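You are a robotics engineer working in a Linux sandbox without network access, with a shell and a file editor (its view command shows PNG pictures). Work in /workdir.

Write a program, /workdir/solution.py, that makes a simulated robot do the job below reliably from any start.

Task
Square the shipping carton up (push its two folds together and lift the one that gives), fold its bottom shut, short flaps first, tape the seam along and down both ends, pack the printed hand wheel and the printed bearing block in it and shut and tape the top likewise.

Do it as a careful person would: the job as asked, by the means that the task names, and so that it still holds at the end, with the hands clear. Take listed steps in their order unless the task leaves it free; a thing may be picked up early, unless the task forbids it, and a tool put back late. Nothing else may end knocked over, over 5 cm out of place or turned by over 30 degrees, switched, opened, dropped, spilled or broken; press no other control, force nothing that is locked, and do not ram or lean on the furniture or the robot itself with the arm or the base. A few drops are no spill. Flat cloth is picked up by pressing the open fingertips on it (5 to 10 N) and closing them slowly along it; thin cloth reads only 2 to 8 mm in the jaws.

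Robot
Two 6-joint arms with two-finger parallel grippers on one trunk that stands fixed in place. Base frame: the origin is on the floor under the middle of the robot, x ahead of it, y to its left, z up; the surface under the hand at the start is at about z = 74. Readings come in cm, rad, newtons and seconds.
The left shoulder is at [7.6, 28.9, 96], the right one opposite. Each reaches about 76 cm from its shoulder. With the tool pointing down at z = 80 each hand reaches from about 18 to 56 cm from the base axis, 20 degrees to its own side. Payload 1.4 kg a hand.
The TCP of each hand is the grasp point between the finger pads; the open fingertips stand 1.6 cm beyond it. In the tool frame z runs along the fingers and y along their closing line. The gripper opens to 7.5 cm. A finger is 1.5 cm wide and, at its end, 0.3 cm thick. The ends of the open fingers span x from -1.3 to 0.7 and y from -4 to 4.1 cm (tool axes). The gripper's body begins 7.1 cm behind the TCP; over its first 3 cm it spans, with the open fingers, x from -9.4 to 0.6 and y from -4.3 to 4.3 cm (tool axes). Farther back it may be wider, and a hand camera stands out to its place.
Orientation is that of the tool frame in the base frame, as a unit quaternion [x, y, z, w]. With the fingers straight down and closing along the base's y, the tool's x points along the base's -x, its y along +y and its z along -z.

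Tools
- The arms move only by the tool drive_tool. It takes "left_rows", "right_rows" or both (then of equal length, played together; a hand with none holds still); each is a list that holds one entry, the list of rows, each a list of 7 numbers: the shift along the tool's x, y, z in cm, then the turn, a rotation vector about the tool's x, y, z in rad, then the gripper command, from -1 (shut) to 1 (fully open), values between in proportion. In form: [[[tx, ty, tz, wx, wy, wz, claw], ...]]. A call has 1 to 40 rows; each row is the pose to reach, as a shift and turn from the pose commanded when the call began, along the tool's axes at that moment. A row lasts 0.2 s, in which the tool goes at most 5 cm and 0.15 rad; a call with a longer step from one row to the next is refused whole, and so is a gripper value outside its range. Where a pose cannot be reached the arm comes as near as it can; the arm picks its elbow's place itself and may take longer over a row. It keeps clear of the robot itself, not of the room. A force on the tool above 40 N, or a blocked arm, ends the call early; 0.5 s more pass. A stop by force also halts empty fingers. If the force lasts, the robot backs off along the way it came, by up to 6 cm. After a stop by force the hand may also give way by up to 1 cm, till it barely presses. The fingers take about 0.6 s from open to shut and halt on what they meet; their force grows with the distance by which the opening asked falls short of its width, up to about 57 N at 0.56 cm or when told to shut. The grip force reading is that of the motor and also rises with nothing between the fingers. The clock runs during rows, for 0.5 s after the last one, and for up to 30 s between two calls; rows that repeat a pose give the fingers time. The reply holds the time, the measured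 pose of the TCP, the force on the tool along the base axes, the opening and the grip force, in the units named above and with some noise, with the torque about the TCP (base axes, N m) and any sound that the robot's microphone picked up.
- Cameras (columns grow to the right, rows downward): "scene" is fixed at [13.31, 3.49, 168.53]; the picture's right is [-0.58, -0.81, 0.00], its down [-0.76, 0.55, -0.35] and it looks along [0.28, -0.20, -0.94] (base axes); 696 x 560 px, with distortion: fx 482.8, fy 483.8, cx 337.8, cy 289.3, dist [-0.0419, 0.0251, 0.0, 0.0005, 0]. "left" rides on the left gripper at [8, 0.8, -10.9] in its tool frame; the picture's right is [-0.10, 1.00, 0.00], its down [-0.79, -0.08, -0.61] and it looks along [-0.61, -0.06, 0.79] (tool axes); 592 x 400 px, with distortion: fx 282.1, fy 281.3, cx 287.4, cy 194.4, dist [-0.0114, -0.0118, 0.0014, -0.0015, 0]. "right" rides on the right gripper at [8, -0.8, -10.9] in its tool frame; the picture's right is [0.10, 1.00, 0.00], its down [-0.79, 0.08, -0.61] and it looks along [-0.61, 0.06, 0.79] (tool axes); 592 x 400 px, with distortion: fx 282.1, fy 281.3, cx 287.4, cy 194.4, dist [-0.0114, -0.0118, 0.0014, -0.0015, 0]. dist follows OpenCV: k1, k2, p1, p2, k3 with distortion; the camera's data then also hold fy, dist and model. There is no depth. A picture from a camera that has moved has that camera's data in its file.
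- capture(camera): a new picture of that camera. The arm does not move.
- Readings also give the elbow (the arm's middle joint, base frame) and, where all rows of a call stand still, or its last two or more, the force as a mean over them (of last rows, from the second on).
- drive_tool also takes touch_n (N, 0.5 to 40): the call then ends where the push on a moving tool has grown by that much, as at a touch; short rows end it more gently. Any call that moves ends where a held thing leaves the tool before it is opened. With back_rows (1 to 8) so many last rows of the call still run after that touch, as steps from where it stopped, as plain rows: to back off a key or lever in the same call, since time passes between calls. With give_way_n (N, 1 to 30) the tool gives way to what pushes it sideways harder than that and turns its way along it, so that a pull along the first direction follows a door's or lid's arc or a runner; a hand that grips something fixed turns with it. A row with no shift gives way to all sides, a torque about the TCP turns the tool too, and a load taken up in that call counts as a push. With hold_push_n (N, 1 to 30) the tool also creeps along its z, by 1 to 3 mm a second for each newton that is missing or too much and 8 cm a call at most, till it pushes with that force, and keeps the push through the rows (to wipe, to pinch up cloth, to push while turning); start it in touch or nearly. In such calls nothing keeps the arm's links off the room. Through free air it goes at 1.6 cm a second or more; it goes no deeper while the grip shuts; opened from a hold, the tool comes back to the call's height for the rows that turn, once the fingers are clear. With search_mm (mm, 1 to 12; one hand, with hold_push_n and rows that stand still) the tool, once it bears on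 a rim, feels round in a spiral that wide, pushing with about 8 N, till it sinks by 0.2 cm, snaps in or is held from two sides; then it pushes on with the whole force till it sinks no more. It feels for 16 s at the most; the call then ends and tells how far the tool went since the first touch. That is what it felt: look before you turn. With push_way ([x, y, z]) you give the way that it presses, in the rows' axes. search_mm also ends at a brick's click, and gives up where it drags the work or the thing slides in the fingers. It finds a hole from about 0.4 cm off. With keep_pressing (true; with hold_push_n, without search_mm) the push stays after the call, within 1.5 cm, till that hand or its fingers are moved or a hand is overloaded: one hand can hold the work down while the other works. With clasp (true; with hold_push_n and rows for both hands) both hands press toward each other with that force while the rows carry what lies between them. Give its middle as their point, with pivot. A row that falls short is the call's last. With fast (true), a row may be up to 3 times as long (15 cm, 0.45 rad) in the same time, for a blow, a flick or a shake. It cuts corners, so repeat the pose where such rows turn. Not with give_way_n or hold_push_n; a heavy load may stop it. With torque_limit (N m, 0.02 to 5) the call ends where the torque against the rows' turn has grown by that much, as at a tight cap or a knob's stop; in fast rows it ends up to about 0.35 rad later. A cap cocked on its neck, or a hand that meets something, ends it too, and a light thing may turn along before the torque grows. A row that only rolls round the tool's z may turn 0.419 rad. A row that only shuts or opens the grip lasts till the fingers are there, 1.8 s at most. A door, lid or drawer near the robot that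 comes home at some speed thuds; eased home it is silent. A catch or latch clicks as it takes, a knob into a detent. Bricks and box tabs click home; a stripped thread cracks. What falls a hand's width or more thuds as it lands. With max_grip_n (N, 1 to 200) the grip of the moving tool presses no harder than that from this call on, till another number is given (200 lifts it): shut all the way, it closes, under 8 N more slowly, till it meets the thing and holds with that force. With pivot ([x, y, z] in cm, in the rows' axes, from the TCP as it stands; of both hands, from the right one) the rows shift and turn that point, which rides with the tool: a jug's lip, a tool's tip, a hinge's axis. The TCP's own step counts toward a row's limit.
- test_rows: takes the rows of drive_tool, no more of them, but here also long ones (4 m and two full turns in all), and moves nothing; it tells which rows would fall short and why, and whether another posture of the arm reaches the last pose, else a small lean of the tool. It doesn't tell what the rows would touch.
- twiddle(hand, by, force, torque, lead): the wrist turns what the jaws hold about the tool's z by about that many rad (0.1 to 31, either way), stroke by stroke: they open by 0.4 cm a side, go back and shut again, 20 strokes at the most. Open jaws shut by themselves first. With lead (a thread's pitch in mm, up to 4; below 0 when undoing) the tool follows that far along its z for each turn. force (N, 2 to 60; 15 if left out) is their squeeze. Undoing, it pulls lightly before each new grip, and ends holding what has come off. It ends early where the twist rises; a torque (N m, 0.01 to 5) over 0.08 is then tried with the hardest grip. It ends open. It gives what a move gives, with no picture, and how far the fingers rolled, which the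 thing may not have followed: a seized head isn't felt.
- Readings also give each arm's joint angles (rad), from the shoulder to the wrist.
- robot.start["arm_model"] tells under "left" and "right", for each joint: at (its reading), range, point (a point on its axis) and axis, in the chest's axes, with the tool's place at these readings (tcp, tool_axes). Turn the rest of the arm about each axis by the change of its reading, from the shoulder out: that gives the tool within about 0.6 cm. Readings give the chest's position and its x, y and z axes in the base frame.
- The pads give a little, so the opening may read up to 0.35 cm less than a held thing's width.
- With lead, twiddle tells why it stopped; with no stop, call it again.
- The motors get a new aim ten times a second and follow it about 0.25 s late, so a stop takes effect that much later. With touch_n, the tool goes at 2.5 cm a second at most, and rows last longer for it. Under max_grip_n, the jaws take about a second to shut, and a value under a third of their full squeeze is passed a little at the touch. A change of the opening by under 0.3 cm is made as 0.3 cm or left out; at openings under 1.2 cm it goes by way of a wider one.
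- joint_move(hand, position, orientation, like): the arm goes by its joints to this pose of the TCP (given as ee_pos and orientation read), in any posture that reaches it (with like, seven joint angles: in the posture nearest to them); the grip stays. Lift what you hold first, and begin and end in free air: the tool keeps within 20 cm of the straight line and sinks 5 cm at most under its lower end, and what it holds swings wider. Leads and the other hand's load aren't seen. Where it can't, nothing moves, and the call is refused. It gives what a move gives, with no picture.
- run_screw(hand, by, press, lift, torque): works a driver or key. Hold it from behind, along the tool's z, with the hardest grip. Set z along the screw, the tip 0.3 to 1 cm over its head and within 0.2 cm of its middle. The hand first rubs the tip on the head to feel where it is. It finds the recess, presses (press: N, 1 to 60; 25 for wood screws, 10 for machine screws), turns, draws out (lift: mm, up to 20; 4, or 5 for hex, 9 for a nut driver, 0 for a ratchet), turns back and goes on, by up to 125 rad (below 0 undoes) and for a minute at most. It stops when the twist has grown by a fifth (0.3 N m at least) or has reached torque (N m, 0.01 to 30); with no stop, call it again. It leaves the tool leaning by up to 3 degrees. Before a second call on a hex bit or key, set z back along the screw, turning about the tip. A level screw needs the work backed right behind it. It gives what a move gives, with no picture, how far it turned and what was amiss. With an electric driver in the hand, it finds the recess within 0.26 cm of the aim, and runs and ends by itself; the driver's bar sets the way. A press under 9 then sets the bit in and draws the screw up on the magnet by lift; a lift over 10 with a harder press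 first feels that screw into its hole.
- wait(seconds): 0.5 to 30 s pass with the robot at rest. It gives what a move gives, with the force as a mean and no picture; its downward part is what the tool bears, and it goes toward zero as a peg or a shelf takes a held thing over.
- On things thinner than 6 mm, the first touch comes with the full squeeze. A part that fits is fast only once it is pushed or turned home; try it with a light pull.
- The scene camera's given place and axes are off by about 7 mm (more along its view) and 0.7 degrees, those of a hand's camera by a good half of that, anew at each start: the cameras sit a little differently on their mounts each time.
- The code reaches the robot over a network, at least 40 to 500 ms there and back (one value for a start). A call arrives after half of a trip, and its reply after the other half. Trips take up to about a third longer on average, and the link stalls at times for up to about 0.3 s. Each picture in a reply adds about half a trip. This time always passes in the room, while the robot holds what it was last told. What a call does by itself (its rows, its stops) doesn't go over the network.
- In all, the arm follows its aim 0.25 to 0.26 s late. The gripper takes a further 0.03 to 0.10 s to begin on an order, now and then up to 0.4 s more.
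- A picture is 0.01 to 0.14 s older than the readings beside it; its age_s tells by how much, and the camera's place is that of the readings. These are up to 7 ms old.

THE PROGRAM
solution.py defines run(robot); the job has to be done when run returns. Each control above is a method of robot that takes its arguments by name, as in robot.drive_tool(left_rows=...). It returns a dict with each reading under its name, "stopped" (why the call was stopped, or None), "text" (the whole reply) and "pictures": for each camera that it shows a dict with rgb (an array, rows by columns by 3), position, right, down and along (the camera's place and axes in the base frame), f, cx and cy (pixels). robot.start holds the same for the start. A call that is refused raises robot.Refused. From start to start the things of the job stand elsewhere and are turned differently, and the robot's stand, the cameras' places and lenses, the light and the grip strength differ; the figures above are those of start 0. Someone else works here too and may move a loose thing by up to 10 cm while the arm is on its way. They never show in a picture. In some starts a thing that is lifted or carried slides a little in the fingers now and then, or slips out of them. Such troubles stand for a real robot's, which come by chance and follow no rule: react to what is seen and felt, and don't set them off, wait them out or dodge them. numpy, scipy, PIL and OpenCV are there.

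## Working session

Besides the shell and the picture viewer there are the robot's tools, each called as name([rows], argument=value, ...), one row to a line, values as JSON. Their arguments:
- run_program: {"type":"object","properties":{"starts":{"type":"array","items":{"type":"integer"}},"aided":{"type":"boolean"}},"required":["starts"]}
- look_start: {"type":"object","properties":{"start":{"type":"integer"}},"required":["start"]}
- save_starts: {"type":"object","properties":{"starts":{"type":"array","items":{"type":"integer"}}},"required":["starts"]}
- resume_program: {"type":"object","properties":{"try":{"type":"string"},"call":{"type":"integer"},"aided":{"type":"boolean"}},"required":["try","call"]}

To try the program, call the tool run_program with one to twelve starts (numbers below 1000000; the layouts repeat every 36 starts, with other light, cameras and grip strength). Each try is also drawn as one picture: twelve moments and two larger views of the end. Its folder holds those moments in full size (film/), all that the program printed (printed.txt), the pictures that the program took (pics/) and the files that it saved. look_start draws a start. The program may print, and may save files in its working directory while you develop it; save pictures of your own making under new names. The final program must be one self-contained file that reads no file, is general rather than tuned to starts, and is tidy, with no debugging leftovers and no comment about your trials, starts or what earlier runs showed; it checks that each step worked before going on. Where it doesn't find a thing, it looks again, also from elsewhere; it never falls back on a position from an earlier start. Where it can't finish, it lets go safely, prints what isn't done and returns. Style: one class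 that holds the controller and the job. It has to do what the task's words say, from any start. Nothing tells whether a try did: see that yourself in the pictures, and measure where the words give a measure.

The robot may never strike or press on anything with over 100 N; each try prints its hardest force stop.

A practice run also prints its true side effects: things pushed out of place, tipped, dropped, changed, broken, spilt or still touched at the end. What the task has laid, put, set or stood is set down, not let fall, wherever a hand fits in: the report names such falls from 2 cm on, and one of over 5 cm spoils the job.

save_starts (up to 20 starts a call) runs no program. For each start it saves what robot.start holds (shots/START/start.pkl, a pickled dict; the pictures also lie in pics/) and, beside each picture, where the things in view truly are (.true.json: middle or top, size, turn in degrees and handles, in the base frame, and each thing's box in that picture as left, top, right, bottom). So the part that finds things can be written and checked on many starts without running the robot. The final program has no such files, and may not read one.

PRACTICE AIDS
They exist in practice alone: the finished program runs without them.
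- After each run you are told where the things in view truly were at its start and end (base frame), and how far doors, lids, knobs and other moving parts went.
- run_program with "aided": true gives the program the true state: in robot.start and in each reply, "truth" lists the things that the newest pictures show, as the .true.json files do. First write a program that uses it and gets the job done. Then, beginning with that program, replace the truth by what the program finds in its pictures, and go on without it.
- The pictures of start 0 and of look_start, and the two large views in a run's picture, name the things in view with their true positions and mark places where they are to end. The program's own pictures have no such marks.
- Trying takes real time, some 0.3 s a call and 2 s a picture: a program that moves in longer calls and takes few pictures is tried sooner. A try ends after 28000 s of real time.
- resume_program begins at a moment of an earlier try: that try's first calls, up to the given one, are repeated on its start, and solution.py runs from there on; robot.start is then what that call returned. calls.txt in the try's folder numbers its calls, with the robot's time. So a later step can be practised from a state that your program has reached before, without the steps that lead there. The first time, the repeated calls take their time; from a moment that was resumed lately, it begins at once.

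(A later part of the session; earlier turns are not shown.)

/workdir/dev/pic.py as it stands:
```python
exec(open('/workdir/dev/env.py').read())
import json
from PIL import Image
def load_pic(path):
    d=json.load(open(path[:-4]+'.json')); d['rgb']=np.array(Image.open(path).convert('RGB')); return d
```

run_program(starts=[362,363,364,365,366,367,368,369,370,371,372,373])

```text
start 362: the program ran to its end; ended at 1225 s after 442 calls; force stops 0; side effects: none; picture: runs/132_start362/film.png
truly, at the start (base frame, cm): shipping carton middle [40.9, -0.9, 74.2], turned -79.0 degrees; printed hand wheel middle [60.6, 23.9, 75.5], turned 101.0 degrees; shipping carton inside top [36.7, -1.8, 81.8], turned -79.0 degrees; printed bearing block middle [36.4, 21.2, 75.7], turned 141.0 degrees; stepper driver middle [41.5, -54.0, 75.1], turned 82.0 degrees; stepper driver middle [37.7, -59.5, 75.1], turned -90.0 degrees; stepper driver middle [48.9, -54.0, 75.1], turned -5.0 degrees; stepper driver middle [45.2, -59.5, 75.1], turned -98.0 degrees; red tape gun middle [44.3, -34.9, 76.9], turned 5.0 degrees; shipping carton left wall middle [40.3, 2.0, 74.8], turned to 2.0 degrees (shut 90.0, open 0.0); shipping carton left bottom flap middle [32.2, 0.4, 74.8], turned to 0.0 degrees (shut 90.0, open 0.0); shipping carton left top flap middle [48.3, 3.7, 74.8], turned to 0.0 degrees (shut 90.0, open 0.0); shipping carton front bottom flap middle [32.4, -2.6, 74.2], turned to 0.0 degrees (shut 90.0, open 0.0); shipping carton right bottom flap middle [36.3, -20.2, 74.4], turned to -0.0 degrees (shut 90.0, open 0.0); fan mount middle [34.2, -76.0, 74.7], turned -90.0 degrees; shipping carton front top flap middle [49.3, 0.8, 74.2], turned to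 0.0 degrees (shut 90.0, open 0.0)
truly, at the end (base frame, cm): shipping carton middle [44.3, -1.4, 79.0], turned -29.0 degrees; printed hand wheel middle [35.4, -8.5, 76.2], turned -169.0 degrees; red tape gun middle [43.9, -34.8, 76.9], turned 5.0 degrees; stepper driver middle [41.5, -54.0, 75.1], turned 82.0 degrees; stepper driver middle [48.9, -54.0, 75.1], turned -5.0 degrees; shipping carton back wall middle [37.1, -15.0, 79.0], turned to 91.4 degrees (shut 90.0, open 0.0); stepper driver middle [37.7, -59.5, 75.1], turned -90.0 degrees; stepper driver middle [45.2, -59.5, 75.1], turned -98.0 degrees; shipping carton back top flap middle [39.0, -11.6, 83.8], turned to 90.5 degrees (shut 90.0, open 0.0); shipping carton right top flap middle [46.7, -11.6, 83.2], turned to 93.6 degrees (shut 90.0, open 0.0); shipping carton right wall middle [50.0, -13.4, 79.0], turned to 88.6 degrees (shut 90.0, open 0.0); shipping carton back bottom flap middle [39.0, -11.6, 74.2], turned to 90.0 degrees (shut 90.0, open 0.0); stepper driver middle [52.7, -59.5, 75.1], turned 100.0 degrees; shipping carton left top flap middle [34.7, -4.8, 83.1], turned to 94.8 degrees (shut 90.0, open 0.0); shipping carton front top flap middle [42.4, -4.7, 83.8], turned to 90.4 degrees (shut 90.0, open 0.0); shipping carton left wall middle [31.4, -3.0, 79.0], turned to 88.6 degrees (shut 90.0, open 0.0)
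truly, parts that move: shipping carton left wall turns from 90 (shut) to 0 (open) degrees: 2 at the start, 2 to 135 on the way, 88.6 at the end; shipping carton left bottom flap turns from 90 (shut) to 0 (open) degrees: 0 at the start, 0 to 159.2 on the way, 89.9 at the end; shipping carton left top flap turns from 90 (shut) to 0 (open) degrees: 0 at the start, -5.5 to 156.2 on the way, 94.8 at the end; shipping carton front bottom flap turns from 90 (shut) to 0 (open) degrees: 0 at the start, -0.5 to 90.6 on the way, 90.1 at the end; shipping carton right bottom flap turns from 90 (shut) to 0 (open) degrees: -0 at the start, -3.7 to 159 on the way, 91.2 at the end; shipping carton front top flap turns from 90 (shut) to 0 (open) degrees: 0 at the start, -0.5 to 90.5 on the way, 90.4 at the end; shipping carton back bottom flap turns from 90 (shut) to 0 (open) degrees: 0 at the start, -5.5 to 90.5 on the way, 90 at the end; shipping carton back wall turns from 90 (shut) to 0 (open) degrees: 178 at the start, 45 to 178 on the way, 91.4 at the end
Done: the carton is packed and taped.

start 363: the program ran to its end; ended at 1251 s after 445 calls; force stops 0; side effects: none; picture: runs/132_start363/film.png
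truly, at the start (base frame, cm): shipping carton middle [46.9, -19.8, 74.2], turned -101.0 degrees; printed hand wheel middle [31.4, 0.3, 75.5], turned 110.0 degrees; shipping carton inside top [42.8, -19.0, 81.8], turned -101.0 degrees; printed bearing block middle [41.8, 2.6, 75.7], turned -29.0 degrees; shipping carton front bottom flap middle [38.5, -18.2, 74.2], turned to 0.0 degrees (shut 90.0, open 0.0); shipping carton back bottom flap middle [35.7, -32.9, 75.1], turned to 0.0 degrees (shut 90.0, open 0.0); shipping carton left bottom flap middle [39.4, -15.3, 74.8], turned to 0.0 degrees (shut 90.0, open 0.0); shipping carton left wall middle [47.5, -16.8, 74.8], turned to 2.0 degrees (shut 90.0, open 0.0); shipping carton back wall middle [44.2, -34.5, 75.1], turned to 178.0 degrees (shut 90.0, open 0.0); shipping carton left top flap middle [55.6, -18.3, 74.8], turned to 0.0 degrees (shut 90.0, open 0.0); shipping carton front top flap middle [55.4, -21.4, 74.2], turned to 0.0 degrees (shut 90.0, open 0.0); shipping carton back top flap middle [52.7, -36.1, 75.1], turned to 0.0 degrees (shut 90.0, open 0.0)
truly, at the end (base frame, cm): shipping carton middle [46.7, 6.3, 79.0], turned -14.0 degrees; printed hand wheel middle [44.2, -3.8, 75.9], turned 95.0 degrees; shipping carton inside top [44.8, -1.1, 74.8], turned -14.0 degrees; printed bearing block middle [42.4, 3.3, 76.4], turned 166.0 degrees; red tape gun middle [48.1, -60.3, 76.9], turned 0.0 degrees; stepper driver middle [41.5, -74.0, 75.1], turned 82.0 degrees; stepper driver middle [48.9, -74.0, 75.1], turned -5.0 degrees; stepper driver middle [37.7, -79.5, 75.1], turned -90.0 degrees; stepper driver middle [45.2, -79.5, 75.1], turned -98.0 degrees; stepper driver middle [52.7, -79.5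, 75.1], turned 100.0 degrees; control unit middle [48.2, -96.0, 78.6], turned -90.0 degrees
truly, parts that move: shipping carton front bottom flap turns from 90 (shut) to 0 (open) degrees: 0 at the start, -0.6 to 90.6 on the way, 90 at the end; shipping carton back bottom flap turns from 90 (shut) to 0 (open) degrees: 0 at the start, -5.9 to 90.6 on the way, 90 at the end; shipping carton left bottom flap turns from 90 (shut) to 0 (open) degrees: 0 at the start, -0.2 to 158.4 on the way, 89.7 at the end; shipping carton left wall turns from 90 (shut) to 0 (open) degrees: 2 at the start, 2 to 135 on the way, 88.8 at the end; shipping carton back wall turns from 90 (shut) to 0 (open) degrees: 178 at the start, 45 to 178 on the way, 91.2 at the end; shipping carton left top flap turns from 90 (shut) to 0 (open) degrees: 0 at the start, -7.1 to 155.2 on the way, 94.7 at the end; shipping carton front top flap turns from 90 (shut) to 0 (open) degrees: 0 at the start, -0.3 to 90.6 on the way, 90.5 at the end; shipping carton back top flap turns from 90 (shut) to 0 (open) degrees: 0 at the start, -1.2 to 90.5 on the way, 90.4 at the end
Done: the carton is packed and taped.

start 364: the program ran to its end; ended at 1145 s after 442 calls; force stops 0; side effects: none; picture: runs/132_start364/film.png
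truly, at the start (base frame, cm): shipping carton middle [44.4, -4.4, 74.2], turned -90.0 degrees; printed hand wheel middle [36.5, 17.6, 75.5], turned 164.0 degrees; shipping carton inside top [40.2, -4.4, 81.8], turned -90.0 degrees; printed bearing block middle [44.9, 16.7, 75.7], turned -101.0 degrees; shipping carton front bottom flap middle [35.8, -4.4, 74.2], turned to 0.0 degrees (shut 90.0, open 0.0); shipping carton left bottom flap middle [36.1, -1.4, 74.8], turned to 0.0 degrees (shut 90.0, open 0.0); shipping carton back bottom flap middle [35.9, -19.4, 75.1], turned to 0.0 degrees (shut 90.0, open 0.0); shipping carton left wall middle [44.4, -1.4, 74.8], turned to 2.0 degrees (shut 90.0, open 0.0); shipping carton back wall middle [44.5, -19.4, 75.1], turned to 178.0 degrees (shut 90.0, open 0.0); shipping carton left top flap middle [52.6, -1.3, 74.8], turned to 0.0 degrees (shut 90.0, open 0.0); shipping carton front top flap middle [53.0, -4.4, 74.2], turned to 0.0 degrees (shut 90.0, open 0.0); shipping carton back top flap middle [53.1, -19.3, 75.1], turned to 0.0 degrees (shut 90.0, open 0.0); red tape gun middle [43.6, -39.4, 76.9], turned 14.0 degrees
truly, at the end (base frame, cm): shipping carton middle [46.9, 5.9, 79.0], turned -13.0 degrees; printed hand wheel middle [40.7, -3.2, 76.2], turned -42.0 degrees; shipping carton inside top [45.1, -1.5, 74.8], turned -13.0 degrees; red tape gun middle [43.3, -39.4, 76.9], turned 13.0 degrees; stepper driver middle [41.5, -59.0, 75.1], turned 82.0 degrees; stepper driver middle [48.9, -59.0, 75.1], turned -5.0 degrees; stepper driver middle [37.7, -64.5, 75.1], turned -90.0 degrees; stepper driver middle [45.2, -64.5, 75.1], turned -98.0 degrees; stepper driver middle [52.7, -64.5, 75.1], turned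 100.0 degrees; shipping carton back wall middle [43.8, -9.1, 79.0], turned to 91.9 degrees (shut 90.0, open 0.0); shipping carton back top flap middle [44.7, -5.4, 83.8], turned to 90.3 degrees (shut 90.0, open 0.0); shipping carton back bottom flap middle [44.7, -5.4, 74.2], turned to 90.0 degrees (shut 90.0, open 0.0); control unit middle [48.2, -81.0, 78.6], turned -90.0 degrees; shipping carton right top flap middle [52.0, -3.3, 83.3], turned to 92.2 degrees (shut 90.0, open 0.0); shipping carton left top flap middle [38.7, 0.1, 83.1], turned to 95.3 degrees (shut 90.0, open 0.0); shipping carton right wall middle [55.8, -4.1, 79.0], turned to 88.1 degrees (shut 90.0, open 0.0)
truly, parts that move: shipping carton front bottom flap turns from 90 (shut) to 0 (open) degrees: 0 at the start, 0 to 90.5 on the way, 90.1 at the end; shipping carton left bottom flap turns from 90 (shut) to 0 (open) degrees: 0 at the start, -0.1 to 158 on the way, 89.9 at the end; shipping carton back bottom flap turns from 90 (shut) to 0 (open) degrees: 0 at the start, -6.3 to 90.6 on the way, 90 at the end; shipping carton left wall turns from 90 (shut) to 0 (open) degrees: 2 at the start, 2 to 135 on the way, 88.1 at the end; shipping carton back wall turns from 90 (shut) to 0 (open) degrees: 178 at the start, 45 to 178 on the way, 91.9 at the end; shipping carton left top flap turns from 90 (shut) to 0 (open) degrees: 0 at the start, -6.6 to 156 on the way, 95.3 at the end; shipping carton front top flap turns from 90 (shut) to 0 (open) degrees: 0 at the start, -0.7 to 90.5 on the way, 90.5 at the end; shipping carton back top flap turns from 90 (shut) to 0 (open) degrees: 0 at the start, -0.6 to 90.4 on the way, 90.3 at the end
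Done: the carton is packed and taped.

start 365: the program ran to its end; ended at 1252 s after 451 calls; force stops 0; side effects: none; picture: runs/132_start365/film.png
truly, at the start (base frame, cm): shipping carton middle [43.2, -20.5, 74.2], turned -90.0 degrees; printed hand wheel middle [30.4, 1.7, 75.5], turned -97.0 degrees; shipping carton inside top [39.0, -20.5, 81.8], turned -90.0 degrees; printed bearing block middle [53.9, -5.1, 75.7], turned -125.0 degrees; shipping carton back bottom flap middle [34.6, -35.5, 75.1], turned to 0.0 degrees (shut 90.0, open 0.0); shipping carton front bottom flap middle [34.6, -20.5, 74.2], turned to 0.0 degrees (shut 90.0, open 0.0); shipping carton back wall middle [43.2, -35.5, 75.1], turned to 178.0 degrees (shut 90.0, open 0.0); shipping carton left bottom flap middle [35.0, -17.5, 74.8], turned to 0.0 degrees (shut 90.0, open 0.0); shipping carton left wall middle [43.2, -17.5, 74.8], turned to 2.0 degrees (shut 90.0, open 0.0); shipping carton back top flap middle [51.8, -35.5, 75.1], turned to 0.0 degrees (shut 90.0, open 0.0); shipping carton front top flap middle [51.8, -20.5, 74.2], turned to 0.0 degrees (shut 90.0, open 0.0); shipping carton left top flap middle [51.4, -17.5, 74.8], turned to 0.0 degrees (shut 90.0, open 0.0); red tape gun middle [46.6, -59.1, 76.9], turned 10.0 degrees
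truly, at the end (base frame, cm): shipping carton middle [47.1, 6.7, 79.0], turned -14.0 degrees; printed hand wheel middle [45.0, -3.4, 75.9], turned 22.0 degrees; shipping carton inside top [45.3, -0.8, 74.8], turned -14.0 degrees; printed bearing block middle [43.5, 3.3, 76.4], turned -13.0 degrees; red tape gun middle [46.8, -58.9, 76.9], turned 10.0 degrees; stepper driver middle [41.5, -74.0, 75.1], turned 82.0 degrees; stepper driver middle [48.9, -74.0, 75.1], turned -5.0 degrees; stepper driver middle [37.7, -79.5, 75.1], turned -90.0 degrees; stepper driver middle [45.2, -79.5, 75.1], turned -98.0 degrees; stepper driver middle [52.7, -79.5, 75.1], turned 100.0 degrees; control unit middle [48.2, -96.0, 78.6], turned -90.0 degrees
truly, parts that move: shipping carton back bottom flap turns from 90 (shut) to 0 (open) degrees: 0 at the start, -5.9 to 90.6 on the way, 90 at the end; shipping carton front bottom flap turns from 90 (shut) to 0 (open) degrees: 0 at the start, -0.2 to 90.6 on the way, 90 at the end; shipping carton back wall turns from 90 (shut) to 0 (open) degrees: 178 at the start, 45 to 178 on the way, 91.6 at the end; shipping carton left bottom flap turns from 90 (shut) to 0 (open) degrees: 0 at the start, -0.1 to 157.9 on the way, 89.7 at the end; shipping carton left wall turns from 90 (shut) to 0 (open) degrees: 2 at the start, 2 to 135 on the way, 88.4 at the end; shipping carton back top flap turns from 90 (shut) to 0 (open) degrees: 0 at the start, -0.7 to 90.4 on the way, 90.3 at the end; shipping carton front top flap turns from 90 (shut) to 0 (open) degrees: 0 at the start, -1.1 to 90.6 on the way, 90.5 at the end; shipping carton left top flap turns from 90 (shut) to 0 (open) degrees: 0 at the start, -6 to 155.9 on the way, 95.3 at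 the end
Done: the carton is packed and taped.

start 366: the program ran to its end; ended at 1229 s after 440 calls; force stops 0; side effects: none; picture: runs/132_start366/film.png
truly, at the start (base frame, cm): shipping carton middle [47.1, -20.2, 74.2], turned -75.0 degrees; printed hand wheel middle [46.2, 1.4, 75.5], turned 130.0 degrees; shipping carton inside top [43.0, -21.4, 81.8], turned -75.0 degrees; printed bearing block middle [36.6, -1.6, 75.7], turned 74.0 degrees; shipping carton left bottom flap middle [38.4, -19.5, 74.8], turned to 0.0 degrees (shut 90.0, open 0.0); shipping carton front bottom flap middle [38.8, -22.5, 74.2], turned to 0.0 degrees (shut 90.0, open 0.0); shipping carton back bottom flap middle [42.8, -37.0, 75.1], turned to 0.0 degrees (shut 90.0, open 0.0); shipping carton left wall middle [46.3, -17.3, 74.8], turned to 2.0 degrees (shut 90.0, open 0.0); shipping carton back wall middle [51.1, -34.7, 75.1], turned to 178.0 degrees (shut 90.0, open 0.0); shipping carton left top flap middle [54.2, -15.1, 74.8], turned to 0.0 degrees (shut 90.0, open 0.0); shipping carton front top flap middle [55.4, -17.9, 74.2], turned to 0.0 degrees (shut 90.0, open 0.0); shipping carton back top flap middle [59.4, -32.4, 75.1], turned to 0.0 degrees (shut 90.0, open 0.0); red tape gun middle [53.5, -56.3, 76.9], turned 16.0 degrees
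truly, at the end (base frame, cm): shipping carton middle [49.3, 6.4, 79.0], turned -16.0 degrees; printed hand wheel middle [46.0, -3.7, 75.9], turned 122.0 degrees; shipping carton inside top [47.2, -1.0, 74.8], turned -16.0 degrees; red tape gun middle [53.6, -56.5, 76.9], turned 16.0 degrees; stepper driver middle [46.5, -74.0, 75.1], turned 82.0 degrees; stepper driver middle [53.9, -74.0, 75.1], turned -5.0 degrees; stepper driver middle [50.2, -79.5, 75.1], turned -98.0 degrees; stepper driver middle [42.7, -79.5, 75.1], turned -90.0 degrees; stepper driver middle [57.7, -79.5, 75.1], turned 100.0 degrees; control unit middle [53.2, -96.0, 78.6], turned -90.0 degrees; fan mount middle [39.2, -96.0, 74.7], turned -90.0 degrees
truly, parts that move: shipping carton left bottom flap turns from 90 (shut) to 0 (open) degrees: 0 at the start, -0.4 to 158 on the way, 89.8 at the end; shipping carton front bottom flap turns from 90 (shut) to 0 (open) degrees: 0 at the start, -0.3 to 90.6 on the way, 90 at the end; shipping carton back bottom flap turns from 90 (shut) to 0 (open) degrees: 0 at the start, -6.8 to 90.7 on the way, 90.1 at the end; shipping carton left wall turns from 90 (shut) to 0 (open) degrees: 2 at the start, 2 to 135 on the way, 89.3 at the end; shipping carton back wall turns from 90 (shut) to 0 (open) degrees: 178 at the start, 45 to 178 on the way, 90.7 at the end; shipping carton left top flap turns from 90 (shut) to 0 (open) degrees: 0 at the start, -7.2 to 154.2 on the way, 94.2 at the end; shipping carton front top flap turns from 90 (shut) to 0 (open) degrees: 0 at the start, -0.7 to 90.6 on the way, 90.6 at the end; shipping carton back top flap turns from 90 (shut) to 0 (open) degrees: 0 at the start, -0.8 to 90.5 on the way, 90.4 at the end
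Done: the carton is packed and taped.

start 367: the program ran to its end; ended at 1154 s after 457 calls; force stops 0; side effects: none; picture: runs/132_start367/film.png
truly, at the start (base frame, cm): printed hand wheel middle [23.9, 12.1, 75.5], turned 75.0 degrees; shipping carton inside top [46.7, -5.4, 81.8], turned -179.0 degrees; printed bearing block middle [48.1, 9.4, 75.7], turned -25.0 degrees; shipping carton back bottom flap middle [31.6, -1.3, 75.1], turned to 0.0 degrees (shut 90.0, open 0.0); shipping carton back top flap middle [32.0, -18.6, 75.1], turned to 0.0 degrees (shut 90.0, open 0.0); shipping carton back wall middle [31.8, -10.0, 75.1], turned to 178.0 degrees (shut 90.0, open 0.0); shipping carton front bottom flap middle [46.6, -1.0, 74.2], turned to 0.0 degrees (shut 90.0, open 0.0); shipping carton left bottom flap middle [49.6, -1.3, 74.8], turned to 0.0 degrees (shut 90.0, open 0.0); shipping carton front top flap middle [47.0, -18.2, 74.2], turned to 0.0 degrees (shut 90.0, open 0.0); shipping carton left top flap middle [50.0, -17.8, 74.8], turned to 0.0 degrees (shut 90.0, open 0.0); shipping carton left wall middle [49.8, -9.5, 74.8], turned to 2.0 degrees (shut 90.0, open 0.0); red tape gun middle [41.6, -49.1, 76.9], turned 10.0 degrees
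truly, at the end (base frame, cm): shipping carton middle [42.9, -16.0, 79.0], turned 158.0 degrees; printed bearing block middle [46.4, -12.9, 76.3], turned -28.0 degrees; red tape gun middle [41.9, -48.4, 76.9], turned 10.0 degrees; stepper driver middle [36.5, -64.0, 75.1], turned 82.0 degrees; stepper driver middle [43.9, -64.0, 75.1], turned -5.0 degrees; stepper driver middle [32.7, -69.5, 75.1], turned -90.0 degrees; stepper driver middle [40.2, -69.5, 75.1], turned -98.0 degrees; stepper driver middle [47.7, -69.5, 75.1], turned 100.0 degrees; control unit middle [43.2, -86.0, 78.6], turned -90.0 degrees; fan mount middle [29.2, -86.0, 74.7], turned -90.0 degrees; shipping carton front top flap middle [44.4, -12.5, 83.8], turned to 90.4 degrees (shut 90.0, open 0.0); shipping carton front bottom flap middle [44.4, -12.5, 74.2], turned to 90.0 degrees (shut 90.0, open 0.0); shipping carton left top flap middle [52.0, -11.5, 83.1], turned to 94.7 degrees (shut 90.0, open 0.0); shipping carton left wall middle [55.5, -12.8, 79.0], turned to 88.2 degrees (shut 90.0, open 0.0)
truly, parts that move: shipping carton back bottom flap turns from 90 (shut) to 0 (open) degrees: 0 at the start, -5.9 to 90.6 on the way, 90.1 at the end; shipping carton back top flap turns from 90 (shut) to 0 (open) degrees: 0 at the start, -0.8 to 90.4 on the way, 90.4 at the end; shipping carton back wall turns from 90 (shut) to 0 (open) degrees: 178 at the start, 45 to 178 on the way, 91.8 at the end; shipping carton front bottom flap turns from 90 (shut) to 0 (open) degrees: 0 at the start, -0.2 to 90.5 on the way, 90 at the end; shipping carton left bottom flap turns from 90 (shut) to 0 (open) degrees: 0 at the start, -0.4 to 156.9 on the way, 89.8 at the end; shipping carton front top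 flap turns from 90 (shut) to 0 (open) degrees: 0 at the start, -0.9 to 90.5 on the way, 90.4 at the end; shipping carton left top flap turns from 90 (shut) to 0 (open) degrees: 0 at the start, -7.8 to 155.5 on the way, 94.7 at the end; shipping carton left wall turns from 90 (shut) to 0 (open) degrees: 2 at the start, 2 to 135 on the way, 88.2 at the end
Done: the carton is packed and taped.

start 368: the program ran to its end; ended at 601 s after 208 calls; force stops 0; side effects: none; picture: runs/132_start368/film.png
truly, at the start (base frame, cm): shipping carton middle [49.6, -17.5, 74.2], turned -103.0 degrees; printed hand wheel middle [52.1, 9.9, 75.5], turned 8.0 degrees; shipping carton inside top [45.5, -16.5, 81.8], turned -103.0 degrees; printed bearing block middle [44.0, 3.8, 75.7], turned -54.0 degrees; shipping carton front bottom flap middle [41.2, -15.5, 74.2], turned to 0.0 degrees (shut 90.0, open 0.0); shipping carton left bottom flap middle [42.3, -12.6, 74.8], turned to 0.0 degrees (shut 90.0, open 0.0); shipping carton back bottom flap middle [37.8, -30.0, 75.1], turned to 0.0 degrees (shut 90.0, open 0.0); shipping carton left wall middle [50.3, -14.5, 74.8], turned to 2.0 degrees (shut 90.0, open 0.0); shipping carton back wall middle [46.2, -32.0, 75.1], turned to 178.0 degrees (shut 90.0, open 0.0); shipping carton left top flap middle [58.4, -16.5, 74.8], turned to 0.0 degrees (shut 90.0, open 0.0); shipping carton front top flap middle [58.0, -19.5, 74.2], turned to 0.0 degrees (shut 90.0, open 0.0); shipping carton back top flap middle [54.6, -34.1, 75.1], turned to 0.0 degrees (shut 90.0, open 0.0); red tape gun middle [48.8, -52.7, 76.9], turned 13.0 degrees
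truly, at the end (base frame, cm): shipping carton middle [39.8, -15.3, 86.4], turned -22.0 degrees; printed hand wheel middle [55.2, 10.5, 75.5], turned -14.0 degrees; shipping carton inside top [42.7, -8.2, 90.6], turned -22.0 degrees; printed bearing block middle [33.1, 11.3, 75.7], turned -34.0 degrees; shipping carton back wall middle [46.0, -1.2, 86.4], turned to 91.7 degrees (shut 90.0, open 0.0); shipping carton back bottom flap middle [44.8, -4.0, 93.5], turned to 53.3 degrees (shut 90.0, open 0.0); shipping carton left bottom flap middle [36.5, -5.7, 90.6], turned to 93.6 degrees (shut 90.0, open 0.0); stepper driver middle [42.7, -74.5, 75.1], turned -90.0 degrees; shipping carton back top flap middle [46.0, -1.2, 77.8], turned to 0.5 degrees (shut 90.0, open 0.0); shipping carton left wall middle [33.0, -4.2, 86.4], turned to 88.3 degrees (shut 90.0, open 0.0); stepper driver middle [46.5, -69.0, 75.1], turned 82.0 degrees; shipping carton right bottom flap middle [49.3, -10.7, 90.5], turned to 94.1 degrees (shut 90.0, open 0.0); shipping carton front bottom flap middle [40.9, -12.4, 93.5], turned to 53.3 degrees (shut 90.0, open 0.0); shipping carton left top flap middle [32.9, -4.1, 78.2], turned to -1.0 degrees (shut 90.0, open 0.0); stepper driver middle [50.2, -74.5, 75.1], turned -98.0 degrees; shipping carton right wall middle [52.8, -12.3, 86.4], turned to 88.3 degrees (shut 90.0, open 0.0)
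truly, parts that move: shipping carton front bottom flap turns from 90 (shut) to 0 (open) degrees: 0 at the start, -1.1 to 90.4 on the way, 53.3 at the end; shipping carton left bottom flap turns from 90 (shut) to 0 (open) degrees: 0 at the start, -0.8 to 157.7 on the way, 93.6 at the end; shipping carton back bottom flap turns from 90 (shut) to 0 (open) degrees: 0 at the start, -6.1 to 90.5 on the way, 53.3 at the end; shipping carton left wall turns from 90 (shut) to 0 (open) degrees: 2 at the start, 2 to 135 on the way, 88.3 at the end; shipping carton back wall turns from 90 (shut) to 0 (open) degrees: 178 at the start, 45 to 178 on the way, 91.7 at the end; shipping carton left top flap turns from 90 (shut) to 0 (open) degrees: 0 at the start, -1.1 to 0 on the way, -1 at the end; shipping carton front top flap turns from 90 (shut) to 0 (open) degrees: 0 at the start, 0 to 6.8 on the way, 0.9 at the end; shipping carton back top flap turns from 90 (shut) to 0 (open) degrees: 0 at the start, 0 to 2.7 on the way, 0.5 at the end
Not done: could not lay the gun ready nor do what comes after it. Last trouble: a pose is out of reach

start 369: the program ran to its end; ended at 1251 s after 449 calls; force stops 0; side effects: none; picture: runs/132_start369/film.png
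truly, at the start (base frame, cm): shipping carton middle [45.9, -10.9, 74.2], turned -86.0 degrees; printed hand wheel middle [35.6, 8.7, 75.5], turned 158.0 degrees; shipping carton inside top [41.7, -11.2, 81.8], turned -86.0 degrees; printed bearing block middle [46.3, 9.5, 75.7], turned 164.0 degrees; shipping carton back bottom flap middle [38.3, -26.4, 75.1], turned to 0.0 degrees (shut 90.0, open 0.0); shipping carton front bottom flap middle [37.2, -11.5, 74.2], turned to 0.0 degrees (shut 90.0, open 0.0); shipping carton left bottom flap middle [37.4, -8.4, 74.8], turned to 0.0 degrees (shut 90.0, open 0.0); shipping carton back wall middle [46.9, -25.8, 75.1], turned to 178.0 degrees (shut 90.0, open 0.0); shipping carton left wall middle [45.6, -7.9, 74.8], turned to 2.0 degrees (shut 90.0, open 0.0); shipping carton back top flap middle [55.5, -25.2, 75.1], turned to 0.0 degrees (shut 90.0, open 0.0); shipping carton front top flap middle [54.5, -10.2, 74.2], turned to 0.0 degrees (shut 90.0, open 0.0); shipping carton left top flap middle [53.9, -7.3, 74.8], turned to 0.0 degrees (shut 90.0, open 0.0); red tape gun middle [50.2, -45.8, 76.9], turned 2.0 degrees
truly, at the end (base frame, cm): shipping carton middle [49.3, 9.9, 79.0], turned -20.0 degrees; printed hand wheel middle [42.3, 0.8, 76.2], turned -74.0 degrees; red tape gun middle [49.9, -45.4, 76.9], turned 1.0 degrees; stepper driver middle [46.5, -64.0, 75.1], turned 82.0 degrees; stepper driver middle [53.9, -64.0, 75.1], turned -5.0 degrees; stepper driver middle [42.7, -69.5, 75.1], turned -90.0 degrees; stepper driver middle [50.2, -69.5, 75.1], turned -98.0 degrees; stepper driver middle [57.7, -69.5, 75.1], turned 100.0 degrees; fan mount middle [39.2, -86.0, 74.7], turned -90.0 degrees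; control unit middle [53.2, -86.0, 78.6], turned -90.0 degrees; shipping carton back wall middle [44.1, -4.6, 79.0], turned to 90.3 degrees (shut 90.0, open 0.0)
truly, parts that move: shipping carton back bottom flap turns from 90 (shut) to 0 (open) degrees: 0 at the start, -6.1 to 90.7 on the way, 90 at the end; shipping carton front bottom flap turns from 90 (shut) to 0 (open) degrees: 0 at the start, -1.2 to 90.6 on the way, 90.1 at the end; shipping carton left bottom flap turns from 90 (shut) to 0 (open) degrees: 0 at the start, -0.1 to 158 on the way, 89.8 at the end; shipping carton back wall turns from 90 (shut) to 0 (open) degrees: 178 at the start, 45 to 178 on the way, 90.3 at the end; shipping carton left wall turns from 90 (shut) to 0 (open) degrees: 2 at the start, 2 to 135 on the way, 89.7 at the end; shipping carton back top flap turns from 90 (shut) to 0 (open) degrees: 0 at the start, -0.8 to 90.6 on the way, 90.5 at the end; shipping carton front top flap turns from 90 (shut) to 0 (open) degrees: 0 at the start, -0.3 to 90.7 on the way, 90.6 at the end; shipping carton left top flap turns from 90 (shut) to 0 (open) degrees: 0 at the start, -7.9 to 155.4 on the way, 95.3 at the end
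Done: the carton is packed and taped.

start 370: the program ran to its end; ended at 1210 s after 451 calls; force stops 0; side effects: none; picture: runs/132_start370/film.png
truly, at the start (base frame, cm): shipping carton middle [53.2, -15.5, 74.2], turned -90.0 degrees; printed hand wheel middle [59.0, 1.0, 75.5], turned -139.0 degrees; shipping carton inside top [49.0, -15.5, 81.8], turned -90.0 degrees; printed bearing block middle [43.4, 11.3, 75.7], turned 150.0 degrees; shipping carton front bottom flap middle [44.6, -15.5, 74.2], turned to 0.0 degrees (shut 90.0, open 0.0); shipping carton left bottom flap middle [45.0, -12.5, 74.8], turned to 0.0 degrees (shut 90.0, open 0.0); shipping carton back bottom flap middle [44.6, -30.5, 75.1], turned to 0.0 degrees (shut 90.0, open 0.0); shipping carton left wall middle [53.2, -12.5, 74.8], turned to 2.0 degrees (shut 90.0, open 0.0); shipping carton back wall middle [53.2, -30.5, 75.1], turned to 178.0 degrees (shut 90.0, open 0.0); shipping carton left top flap middle [61.4, -12.5, 74.8], turned to 0.0 degrees (shut 90.0, open 0.0); shipping carton front top flap middle [61.8, -15.5, 74.2], turned to 0.0 degrees (shut 90.0, open 0.0)
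truly, at the end (base frame, cm): shipping carton middle [48.8, 7.4, 79.0], turned -16.0 degrees; printed hand wheel middle [43.1, -1.1, 76.2], turned 9.0 degrees; red tape gun middle [56.7, -54.2, 76.9], turned 9.0 degrees; stepper driver middle [51.5, -69.0, 75.1], turned 82.0 degrees; stepper driver middle [58.9, -69.0, 75.1], turned -5.0 degrees; stepper driver middle [47.7, -74.5, 75.1], turned -90.0 degrees; stepper driver middle [55.2, -74.5, 75.1], turned -98.0 degrees; stepper driver middle [62.7, -74.5, 75.1], turned 100.0 degrees; control unit middle [58.2, -91.0, 78.6], turned -90.0 degrees
truly, parts that move: shipping carton front bottom flap turns from 90 (shut) to 0 (open) degrees: 0 at the start, -0.8 to 90.5 on the way, 90 at the end; shipping carton left bottom flap turns from 90 (shut) to 0 (open) degrees: 0 at the start, 0 to 158.6 on the way, 89.7 at the end; shipping carton back bottom flap turns from 90 (shut) to 0 (open) degrees: 0 at the start, -6.2 to 90.5 on the way, 90 at the end; shipping carton left wall turns from 90 (shut) to 0 (open) degrees: 2 at the start, 2 to 135 on the way, 88.4 at the end; shipping carton back wall turns from 90 (shut) to 0 (open) degrees: 178 at the start, 45 to 178 on the way, 91.6 at the end; shipping carton left top flap turns from 90 (shut) to 0 (open) degrees: 0 at the start, -7.4 to 153.3 on the way, 96 at the end; shipping carton front top flap turns from 90 (shut) to 0 (open) degrees: 0 at the start, -19.9 to 90.6 on the way, 90.6 at the end; shipping carton back top flap turns from 90 (shut) to 0 (open) degrees: 0 at the start, -14.2 to 90.6 on the way, 90.5 at the end
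Done: the carton is packed and taped.

start 371: the program ran to its end; ended at 1426 s after 514 calls; force stops 0; side effects: none; picture: runs/132_start371/film.png
truly, at the start (base frame, cm): shipping carton middle [48.9, -16.6, 74.2], turned -58.0 degrees; printed hand wheel middle [44.5, 3.3, 75.5], turned -166.0 degrees; shipping carton inside top [45.4, -18.8, 81.8], turned -58.0 degrees; printed bearing block middle [67.0, 3.2, 75.7], turned -149.0 degrees; shipping carton left bottom flap middle [40.3, -18.4, 74.8], turned to 0.0 degrees (shut 90.0, open 0.0); shipping carton front bottom flap middle [41.6, -21.2, 74.2], turned to 0.0 degrees (shut 90.0, open 0.0); shipping carton left wall middle [47.3, -14.0, 74.8], turned to 2.0 degrees (shut 90.0, open 0.0); shipping carton back bottom flap middle [49.6, -33.8, 75.1], turned to 0.0 degrees (shut 90.0, open 0.0); shipping carton back wall middle [56.9, -29.2, 75.1], turned to 178.0 degrees (shut 90.0, open 0.0); shipping carton left top flap middle [54.3, -9.6, 74.8], turned to 0.0 degrees (shut 90.0, open 0.0); shipping carton front top flap middle [56.2, -12.0, 74.2], turned to 0.0 degrees (shut 90.0, open 0.0); shipping carton back top flap middle [64.2, -24.6, 75.1], turned to 0.0 degrees (shut 90.0, open 0.0)
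truly, at the end (base frame, cm): shipping carton middle [45.2, -8.2, 79.0], turned 160.0 degrees; printed hand wheel middle [50.1, 0.1, 76.1], turned 136.0 degrees; shipping carton inside top [47.8, -1.0, 74.8], turned 160.0 degrees; printed bearing block middle [50.7, -7.0, 76.4], turned 164.0 degrees; red tape gun middle [58.6, -56.6, 76.9], turned 29.0 degrees; stepper driver middle [58.9, -74.0, 75.1], turned -5.0 degrees; stepper driver middle [47.7, -79.5, 75.1], turned -90.0 degrees; stepper driver middle [62.7, -79.5, 75.1], turned 100.0 degrees; control unit middle [58.2, -96.0, 78.6], turned -90.0 degrees; fan mount middle [44.2, -96.0, 74.7], turned -90.0 degrees
truly, parts that move: shipping carton left bottom flap turns from 90 (shut) to 0 (open) degrees: 0 at the start, -0.2 to 158 on the way, 89.7 at the end; shipping carton front bottom flap turns from 90 (shut) to 0 (open) degrees: 0 at the start, -0.5 to 90.6 on the way, 90 at the end; shipping carton left wall turns from 90 (shut) to 0 (open) degrees: 2 at the start, 2 to 135 on the way, 88.7 at the end; shipping carton back bottom flap turns from 90 (shut) to 0 (open) degrees: 0 at the start, -6.3 to 90.7 on the way, 90 at the end; shipping carton back wall turns from 90 (shut) to 0 (open) degrees: 178 at the start, 45 to 178 on the way, 91.3 at the end; shipping carton left top flap turns from 90 (shut) to 0 (open) degrees: 0 at the start, -7 to 134 on the way, 92.5 at the end; shipping carton front top flap turns from 90 (shut) to 0 (open) degrees: 0 at the start, -0.8 to 90.5 on the way, 90.4 at the end; shipping carton back top flap turns from 90 (shut) to 0 (open) degrees: 0 at the start, -1 to 90.6 on the way, 90.6 at the end
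Done: the carton is packed and taped.

start 372: the program ran to its end; ended at 1280 s after 439 calls; force stops 0; side effects: none; picture: runs/132_start372/film.png
truly, at the start (base frame, cm): shipping carton middle [49.9, -3.8, 74.2], turned -90.0 degrees; printed hand wheel middle [44.3, 23.8, 75.5], turned -159.0 degrees; shipping carton inside top [45.7, -3.9, 81.8], turned -90.0 degrees; printed bearing block middle [57.7, 13.1, 75.7], turned 100.0 degrees; shipping carton front bottom flap middle [41.2, -3.9, 74.2], turned to 0.0 degrees (shut 90.0, open 0.0); shipping carton left bottom flap middle [41.6, -0.9, 74.8], turned to 0.0 degrees (shut 90.0, open 0.0); shipping carton back bottom flap middle [41.3, -18.9, 75.1], turned to 0.0 degrees (shut 90.0, open 0.0); shipping carton left wall middle [49.8, -0.8, 74.8], turned to 2.0 degrees (shut 90.0, open 0.0); shipping carton back wall middle [50.0, -18.8, 75.1], turned to 178.0 degrees (shut 90.0, open 0.0); shipping carton left top flap middle [58.1, -0.8, 74.8], turned to 0.0 degrees (shut 90.0, open 0.0); shipping carton front top flap middle [58.5, -3.8, 74.2], turned to 0.0 degrees (shut 90.0, open 0.0); shipping carton back top flap middle [58.6, -18.8, 75.1], turned to 0.0 degrees (shut 90.0, open 0.0); red tape gun middle [52.6, -42.8, 76.9], turned 6.0 degrees
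truly, at the end (base frame, cm): shipping carton middle [49.5, 6.1, 79.0], turned -19.0 degrees; printed hand wheel middle [42.4, -2.7, 76.2], turned 3.0 degrees; shipping carton inside top [47.0, -1.2, 74.8], turned -19.0 degrees; red tape gun middle [52.4, -42.7, 76.9], turned 5.0 degrees; stepper driver middle [46.5, -54.0, 75.1], turned 82.0 degrees; stepper driver middle [53.9, -54.0, 75.1], turned -5.0 degrees; stepper driver middle [42.7, -59.5, 75.1], turned -90.0 degrees; stepper driver middle [50.2, -59.5, 75.1], turned -98.0 degrees; stepper driver middle [57.7, -59.5, 75.1], turned 100.0 degrees; control unit middle [53.2, -76.0, 78.6], turned -90.0 degrees; shipping carton back wall middle [44.9, -8.6, 79.0], turned to 91.5 degrees (shut 90.0, open 0.0); shipping carton back top flap middle [46.1, -5.0, 83.8], turned to 90.3 degrees (shut 90.0, open 0.0); shipping carton back bottom flap middle [46.1, -5.0, 74.2], turned to 90.0 degrees (shut 90.0, open 0.0); shipping carton right top flap middle [53.7, -3.5, 83.3], turned to 92.2 degrees (shut 90.0, open 0.0); shipping carton right wall middle [57.3, -4.7, 79.0], turned to 88.5 degrees (shut 90.0, open 0.0); control board leaflet middle [78.6, -76.0, 87.3], turned -90.0 degrees
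truly, parts that move: shipping carton front bottom flap turns from 90 (shut) to 0 (open) degrees: 0 at the start, -1 to 90.6 on the way, 90.1 at the end; shipping carton left bottom flap turns from 90 (shut) to 0 (open) degrees: 0 at the start, 0 to 158.9 on the way, 89.9 at the end; shipping carton back bottom flap turns from 90 (shut) to 0 (open) degrees: 0 at the start, -6.4 to 90.7 on the way, 90 at the end; shipping carton left wall turns from 90 (shut) to 0 (open) degrees: 2 at the start, 2 to 135 on the way, 88.5 at the end; shipping carton back wall turns from 90 (shut) to 0 (open) degrees: 178 at the start, 45 to 178 on the way, 91.5 at the end; shipping carton left top flap turns from 90 (shut) to 0 (open) degrees: 0 at the start, -6.1 to 154.6 on the way, 94.4 at the end; shipping carton front top flap turns from 90 (shut) to 0 (open) degrees: 0 at the start, -0.1 to 90.5 on the way, 90.5 at the end; shipping carton back top flap turns from 90 (shut) to 0 (open) degrees: 0 at the start, -1.2 to 90.4 on the way, 90.3 at the end
Done: the carton is packed and taped.

start 373: the program ran to its end; ended at 1146 s after 453 calls; force stops 0; side effects: none; picture: runs/132_start373/film.png
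truly, at the start (base frame, cm): shipping carton middle [34.1, -9.4, 74.2], turned -55.0 degrees; printed hand wheel middle [26.6, 12.6, 75.5], turned 97.0 degrees; shipping carton inside top [30.7, -11.8, 81.8], turned -55.0 degrees; printed bearing block middle [54.5, 8.3, 75.7], turned -49.0 degrees; shipping carton left bottom flap middle [25.7, -11.7, 74.8], turned to 0.0 degrees (shut 90.0, open 0.0); shipping carton front bottom flap middle [27.1, -14.4, 74.2], turned to 0.0 degrees (shut 90.0, open 0.0); shipping carton left wall middle [32.4, -6.9, 74.8], turned to 2.0 degrees (shut 90.0, open 0.0); shipping carton back bottom flap middle [35.7, -26.6, 75.1], turned to 0.0 degrees (shut 90.0, open 0.0); shipping carton back wall middle [42.8, -21.7, 75.1], turned to 178.0 degrees (shut 90.0, open 0.0); shipping carton left top flap middle [39.1, -2.2, 74.8], turned to 0.0 degrees (shut 90.0, open 0.0); shipping carton front top flap middle [41.2, -4.4, 74.2], turned to 0.0 degrees (shut 90.0, open 0.0); shipping carton back top flap middle [49.8, -16.7, 75.1], turned to 0.0 degrees (shut 90.0, open 0.0); red tape gun middle [40.8, -47.2, 76.9], turned 18.0 degrees
truly, at the end (base frame, cm): shipping carton middle [47.5, 6.4, 79.0], turned -15.0 degrees; printed hand wheel middle [40.9, -3.3, 76.2], turned -76.0 degrees; shipping carton inside top [45.5, -1.0, 74.8], turned -15.0 degrees; red tape gun middle [40.6, -46.8, 76.9], turned 18.0 degrees; stepper driver middle [36.5, -64.0, 75.1], turned 82.0 degrees; stepper driver middle [43.9, -64.0, 75.1], turned -5.0 degrees; stepper driver middle [40.2, -69.5, 75.1], turned -98.0 degrees; stepper driver middle [47.7, -69.5, 75.1], turned 100.0 degrees; control unit middle [43.2, -86.0, 78.6], turned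 -90.0 degrees; fan mount middle [29.2, -86.0, 74.7], turned -90.0 degrees; shipping carton back wall middle [43.7, -8.5, 79.0], turned to 90.6 degrees (shut 90.0, open 0.0)
truly, parts that move: shipping carton left bottom flap turns from 90 (shut) to 0 (open) degrees: 0 at the start, -0.3 to 157.3 on the way, 89.8 at the end; shipping carton front bottom flap turns from 90 (shut) to 0 (open) degrees: 0 at the start, -0.4 to 90.5 on the way, 90.1 at the end; shipping carton left wall turns from 90 (shut) to 0 (open) degrees: 2 at the start, 2 to 135 on the way, 89.4 at the end; shipping carton back bottom flap turns from 90 (shut) to 0 (open) degrees: 0 at the start, -4.4 to 90.6 on the way, 90 at the end; shipping carton back wall turns from 90 (shut) to 0 (open) degrees: 178 at the start, 45 to 178 on the way, 90.6 at the end; shipping carton left top flap turns from 90 (shut) to 0 (open) degrees: 0 at the start, -7.1 to 156.1 on the way, 95.5 at the end; shipping carton front top flap turns from 90 (shut) to 0 (open) degrees: 0 at the start, -0.4 to 90.6 on the way, 90.6 at the end; shipping carton back top flap turns from 90 (shut) to 0 (open) degrees: 0 at the start, -0.5 to 90.6 on the way, 90.5 at the end
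Done: the carton is packed and taped.
```

```bash
cd /workdir && python3 dev/endv.py 132; cat dev/endv.py; tail -25 runs/132_start368/calls.txt | cut -c1-220; cat runs/132_start368/printed.txt
```

```text
# montage of the last scene picture that the program took in each start of a run, cut to the carton
exec(open('/workdir/dev/pic.py').read())
import sys
ims=[]
for d in sorted(glob.glob(f'/workdir/runs/{int(sys.argv[1]):03d}_start*')):
    p=load_pic(sorted(glob.glob(d+'/pics/*scene.png'))[-1]); v=view_of(p)
    pts=V(*product(np.arange(36,54,1.5),np.arange(-20,8,1.5),[82])); around=V(*product((-7,0,7),(-5,0,5),(0,)))
    c=pts[np.argmax(sample(np.float32(ramp(v.red+v.yellow,.1,.3)*ramp(v.bright,-1.2,-.7)),project(v,pts[:,None]+around)).sum(1))]
    px=project(v,c); r=19*v.lens[0]/depth(v,c)
    im=cv2.resize(cv2.getRectSubPix(p['rgb'],(int(2*r),int(2*r)),tuple(map(float,px))),(250,250),interpolation=cv2.INTER_CUBIC)
    cv2.putText(im,d.split('start')[1],(3,16),0,.6,(0,255,255),2); ims.append(im)
ims+=[0*ims[0]]*(-len(ims)%4)
Image.fromarray(np.vstack([np.hstack(ims[i:i+4]) for i in range(0,len(ims),4)])).save('/tmp/a.png')
184 560.5 s drive_tool
185 561.5 s joint_move
186 561.8 s capture
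187 565.8 s drive_tool
188 566.7 s joint_move
189 567.0 s capture
190 569.4 s wait
191 569.8 s capture
192 572.9 s wait
193 573.1 s capture
194 576.3 s wait
195 576.6 s capture
196 579.7 s wait
197 580.0 s capture
198 583.3 s wait
199 583.7 s capture
200 586.9 s wait
201 587.1 s capture
202 590.3 s wait
203 590.6 s capture
204 593.7 s wait
205 594.0 s capture
206 597.2 s wait
207 597.5 s capture
208 600.6 s wait
Not done: could not lay the gun ready nor do what comes after it. Last trouble: a pose is out of reach
```

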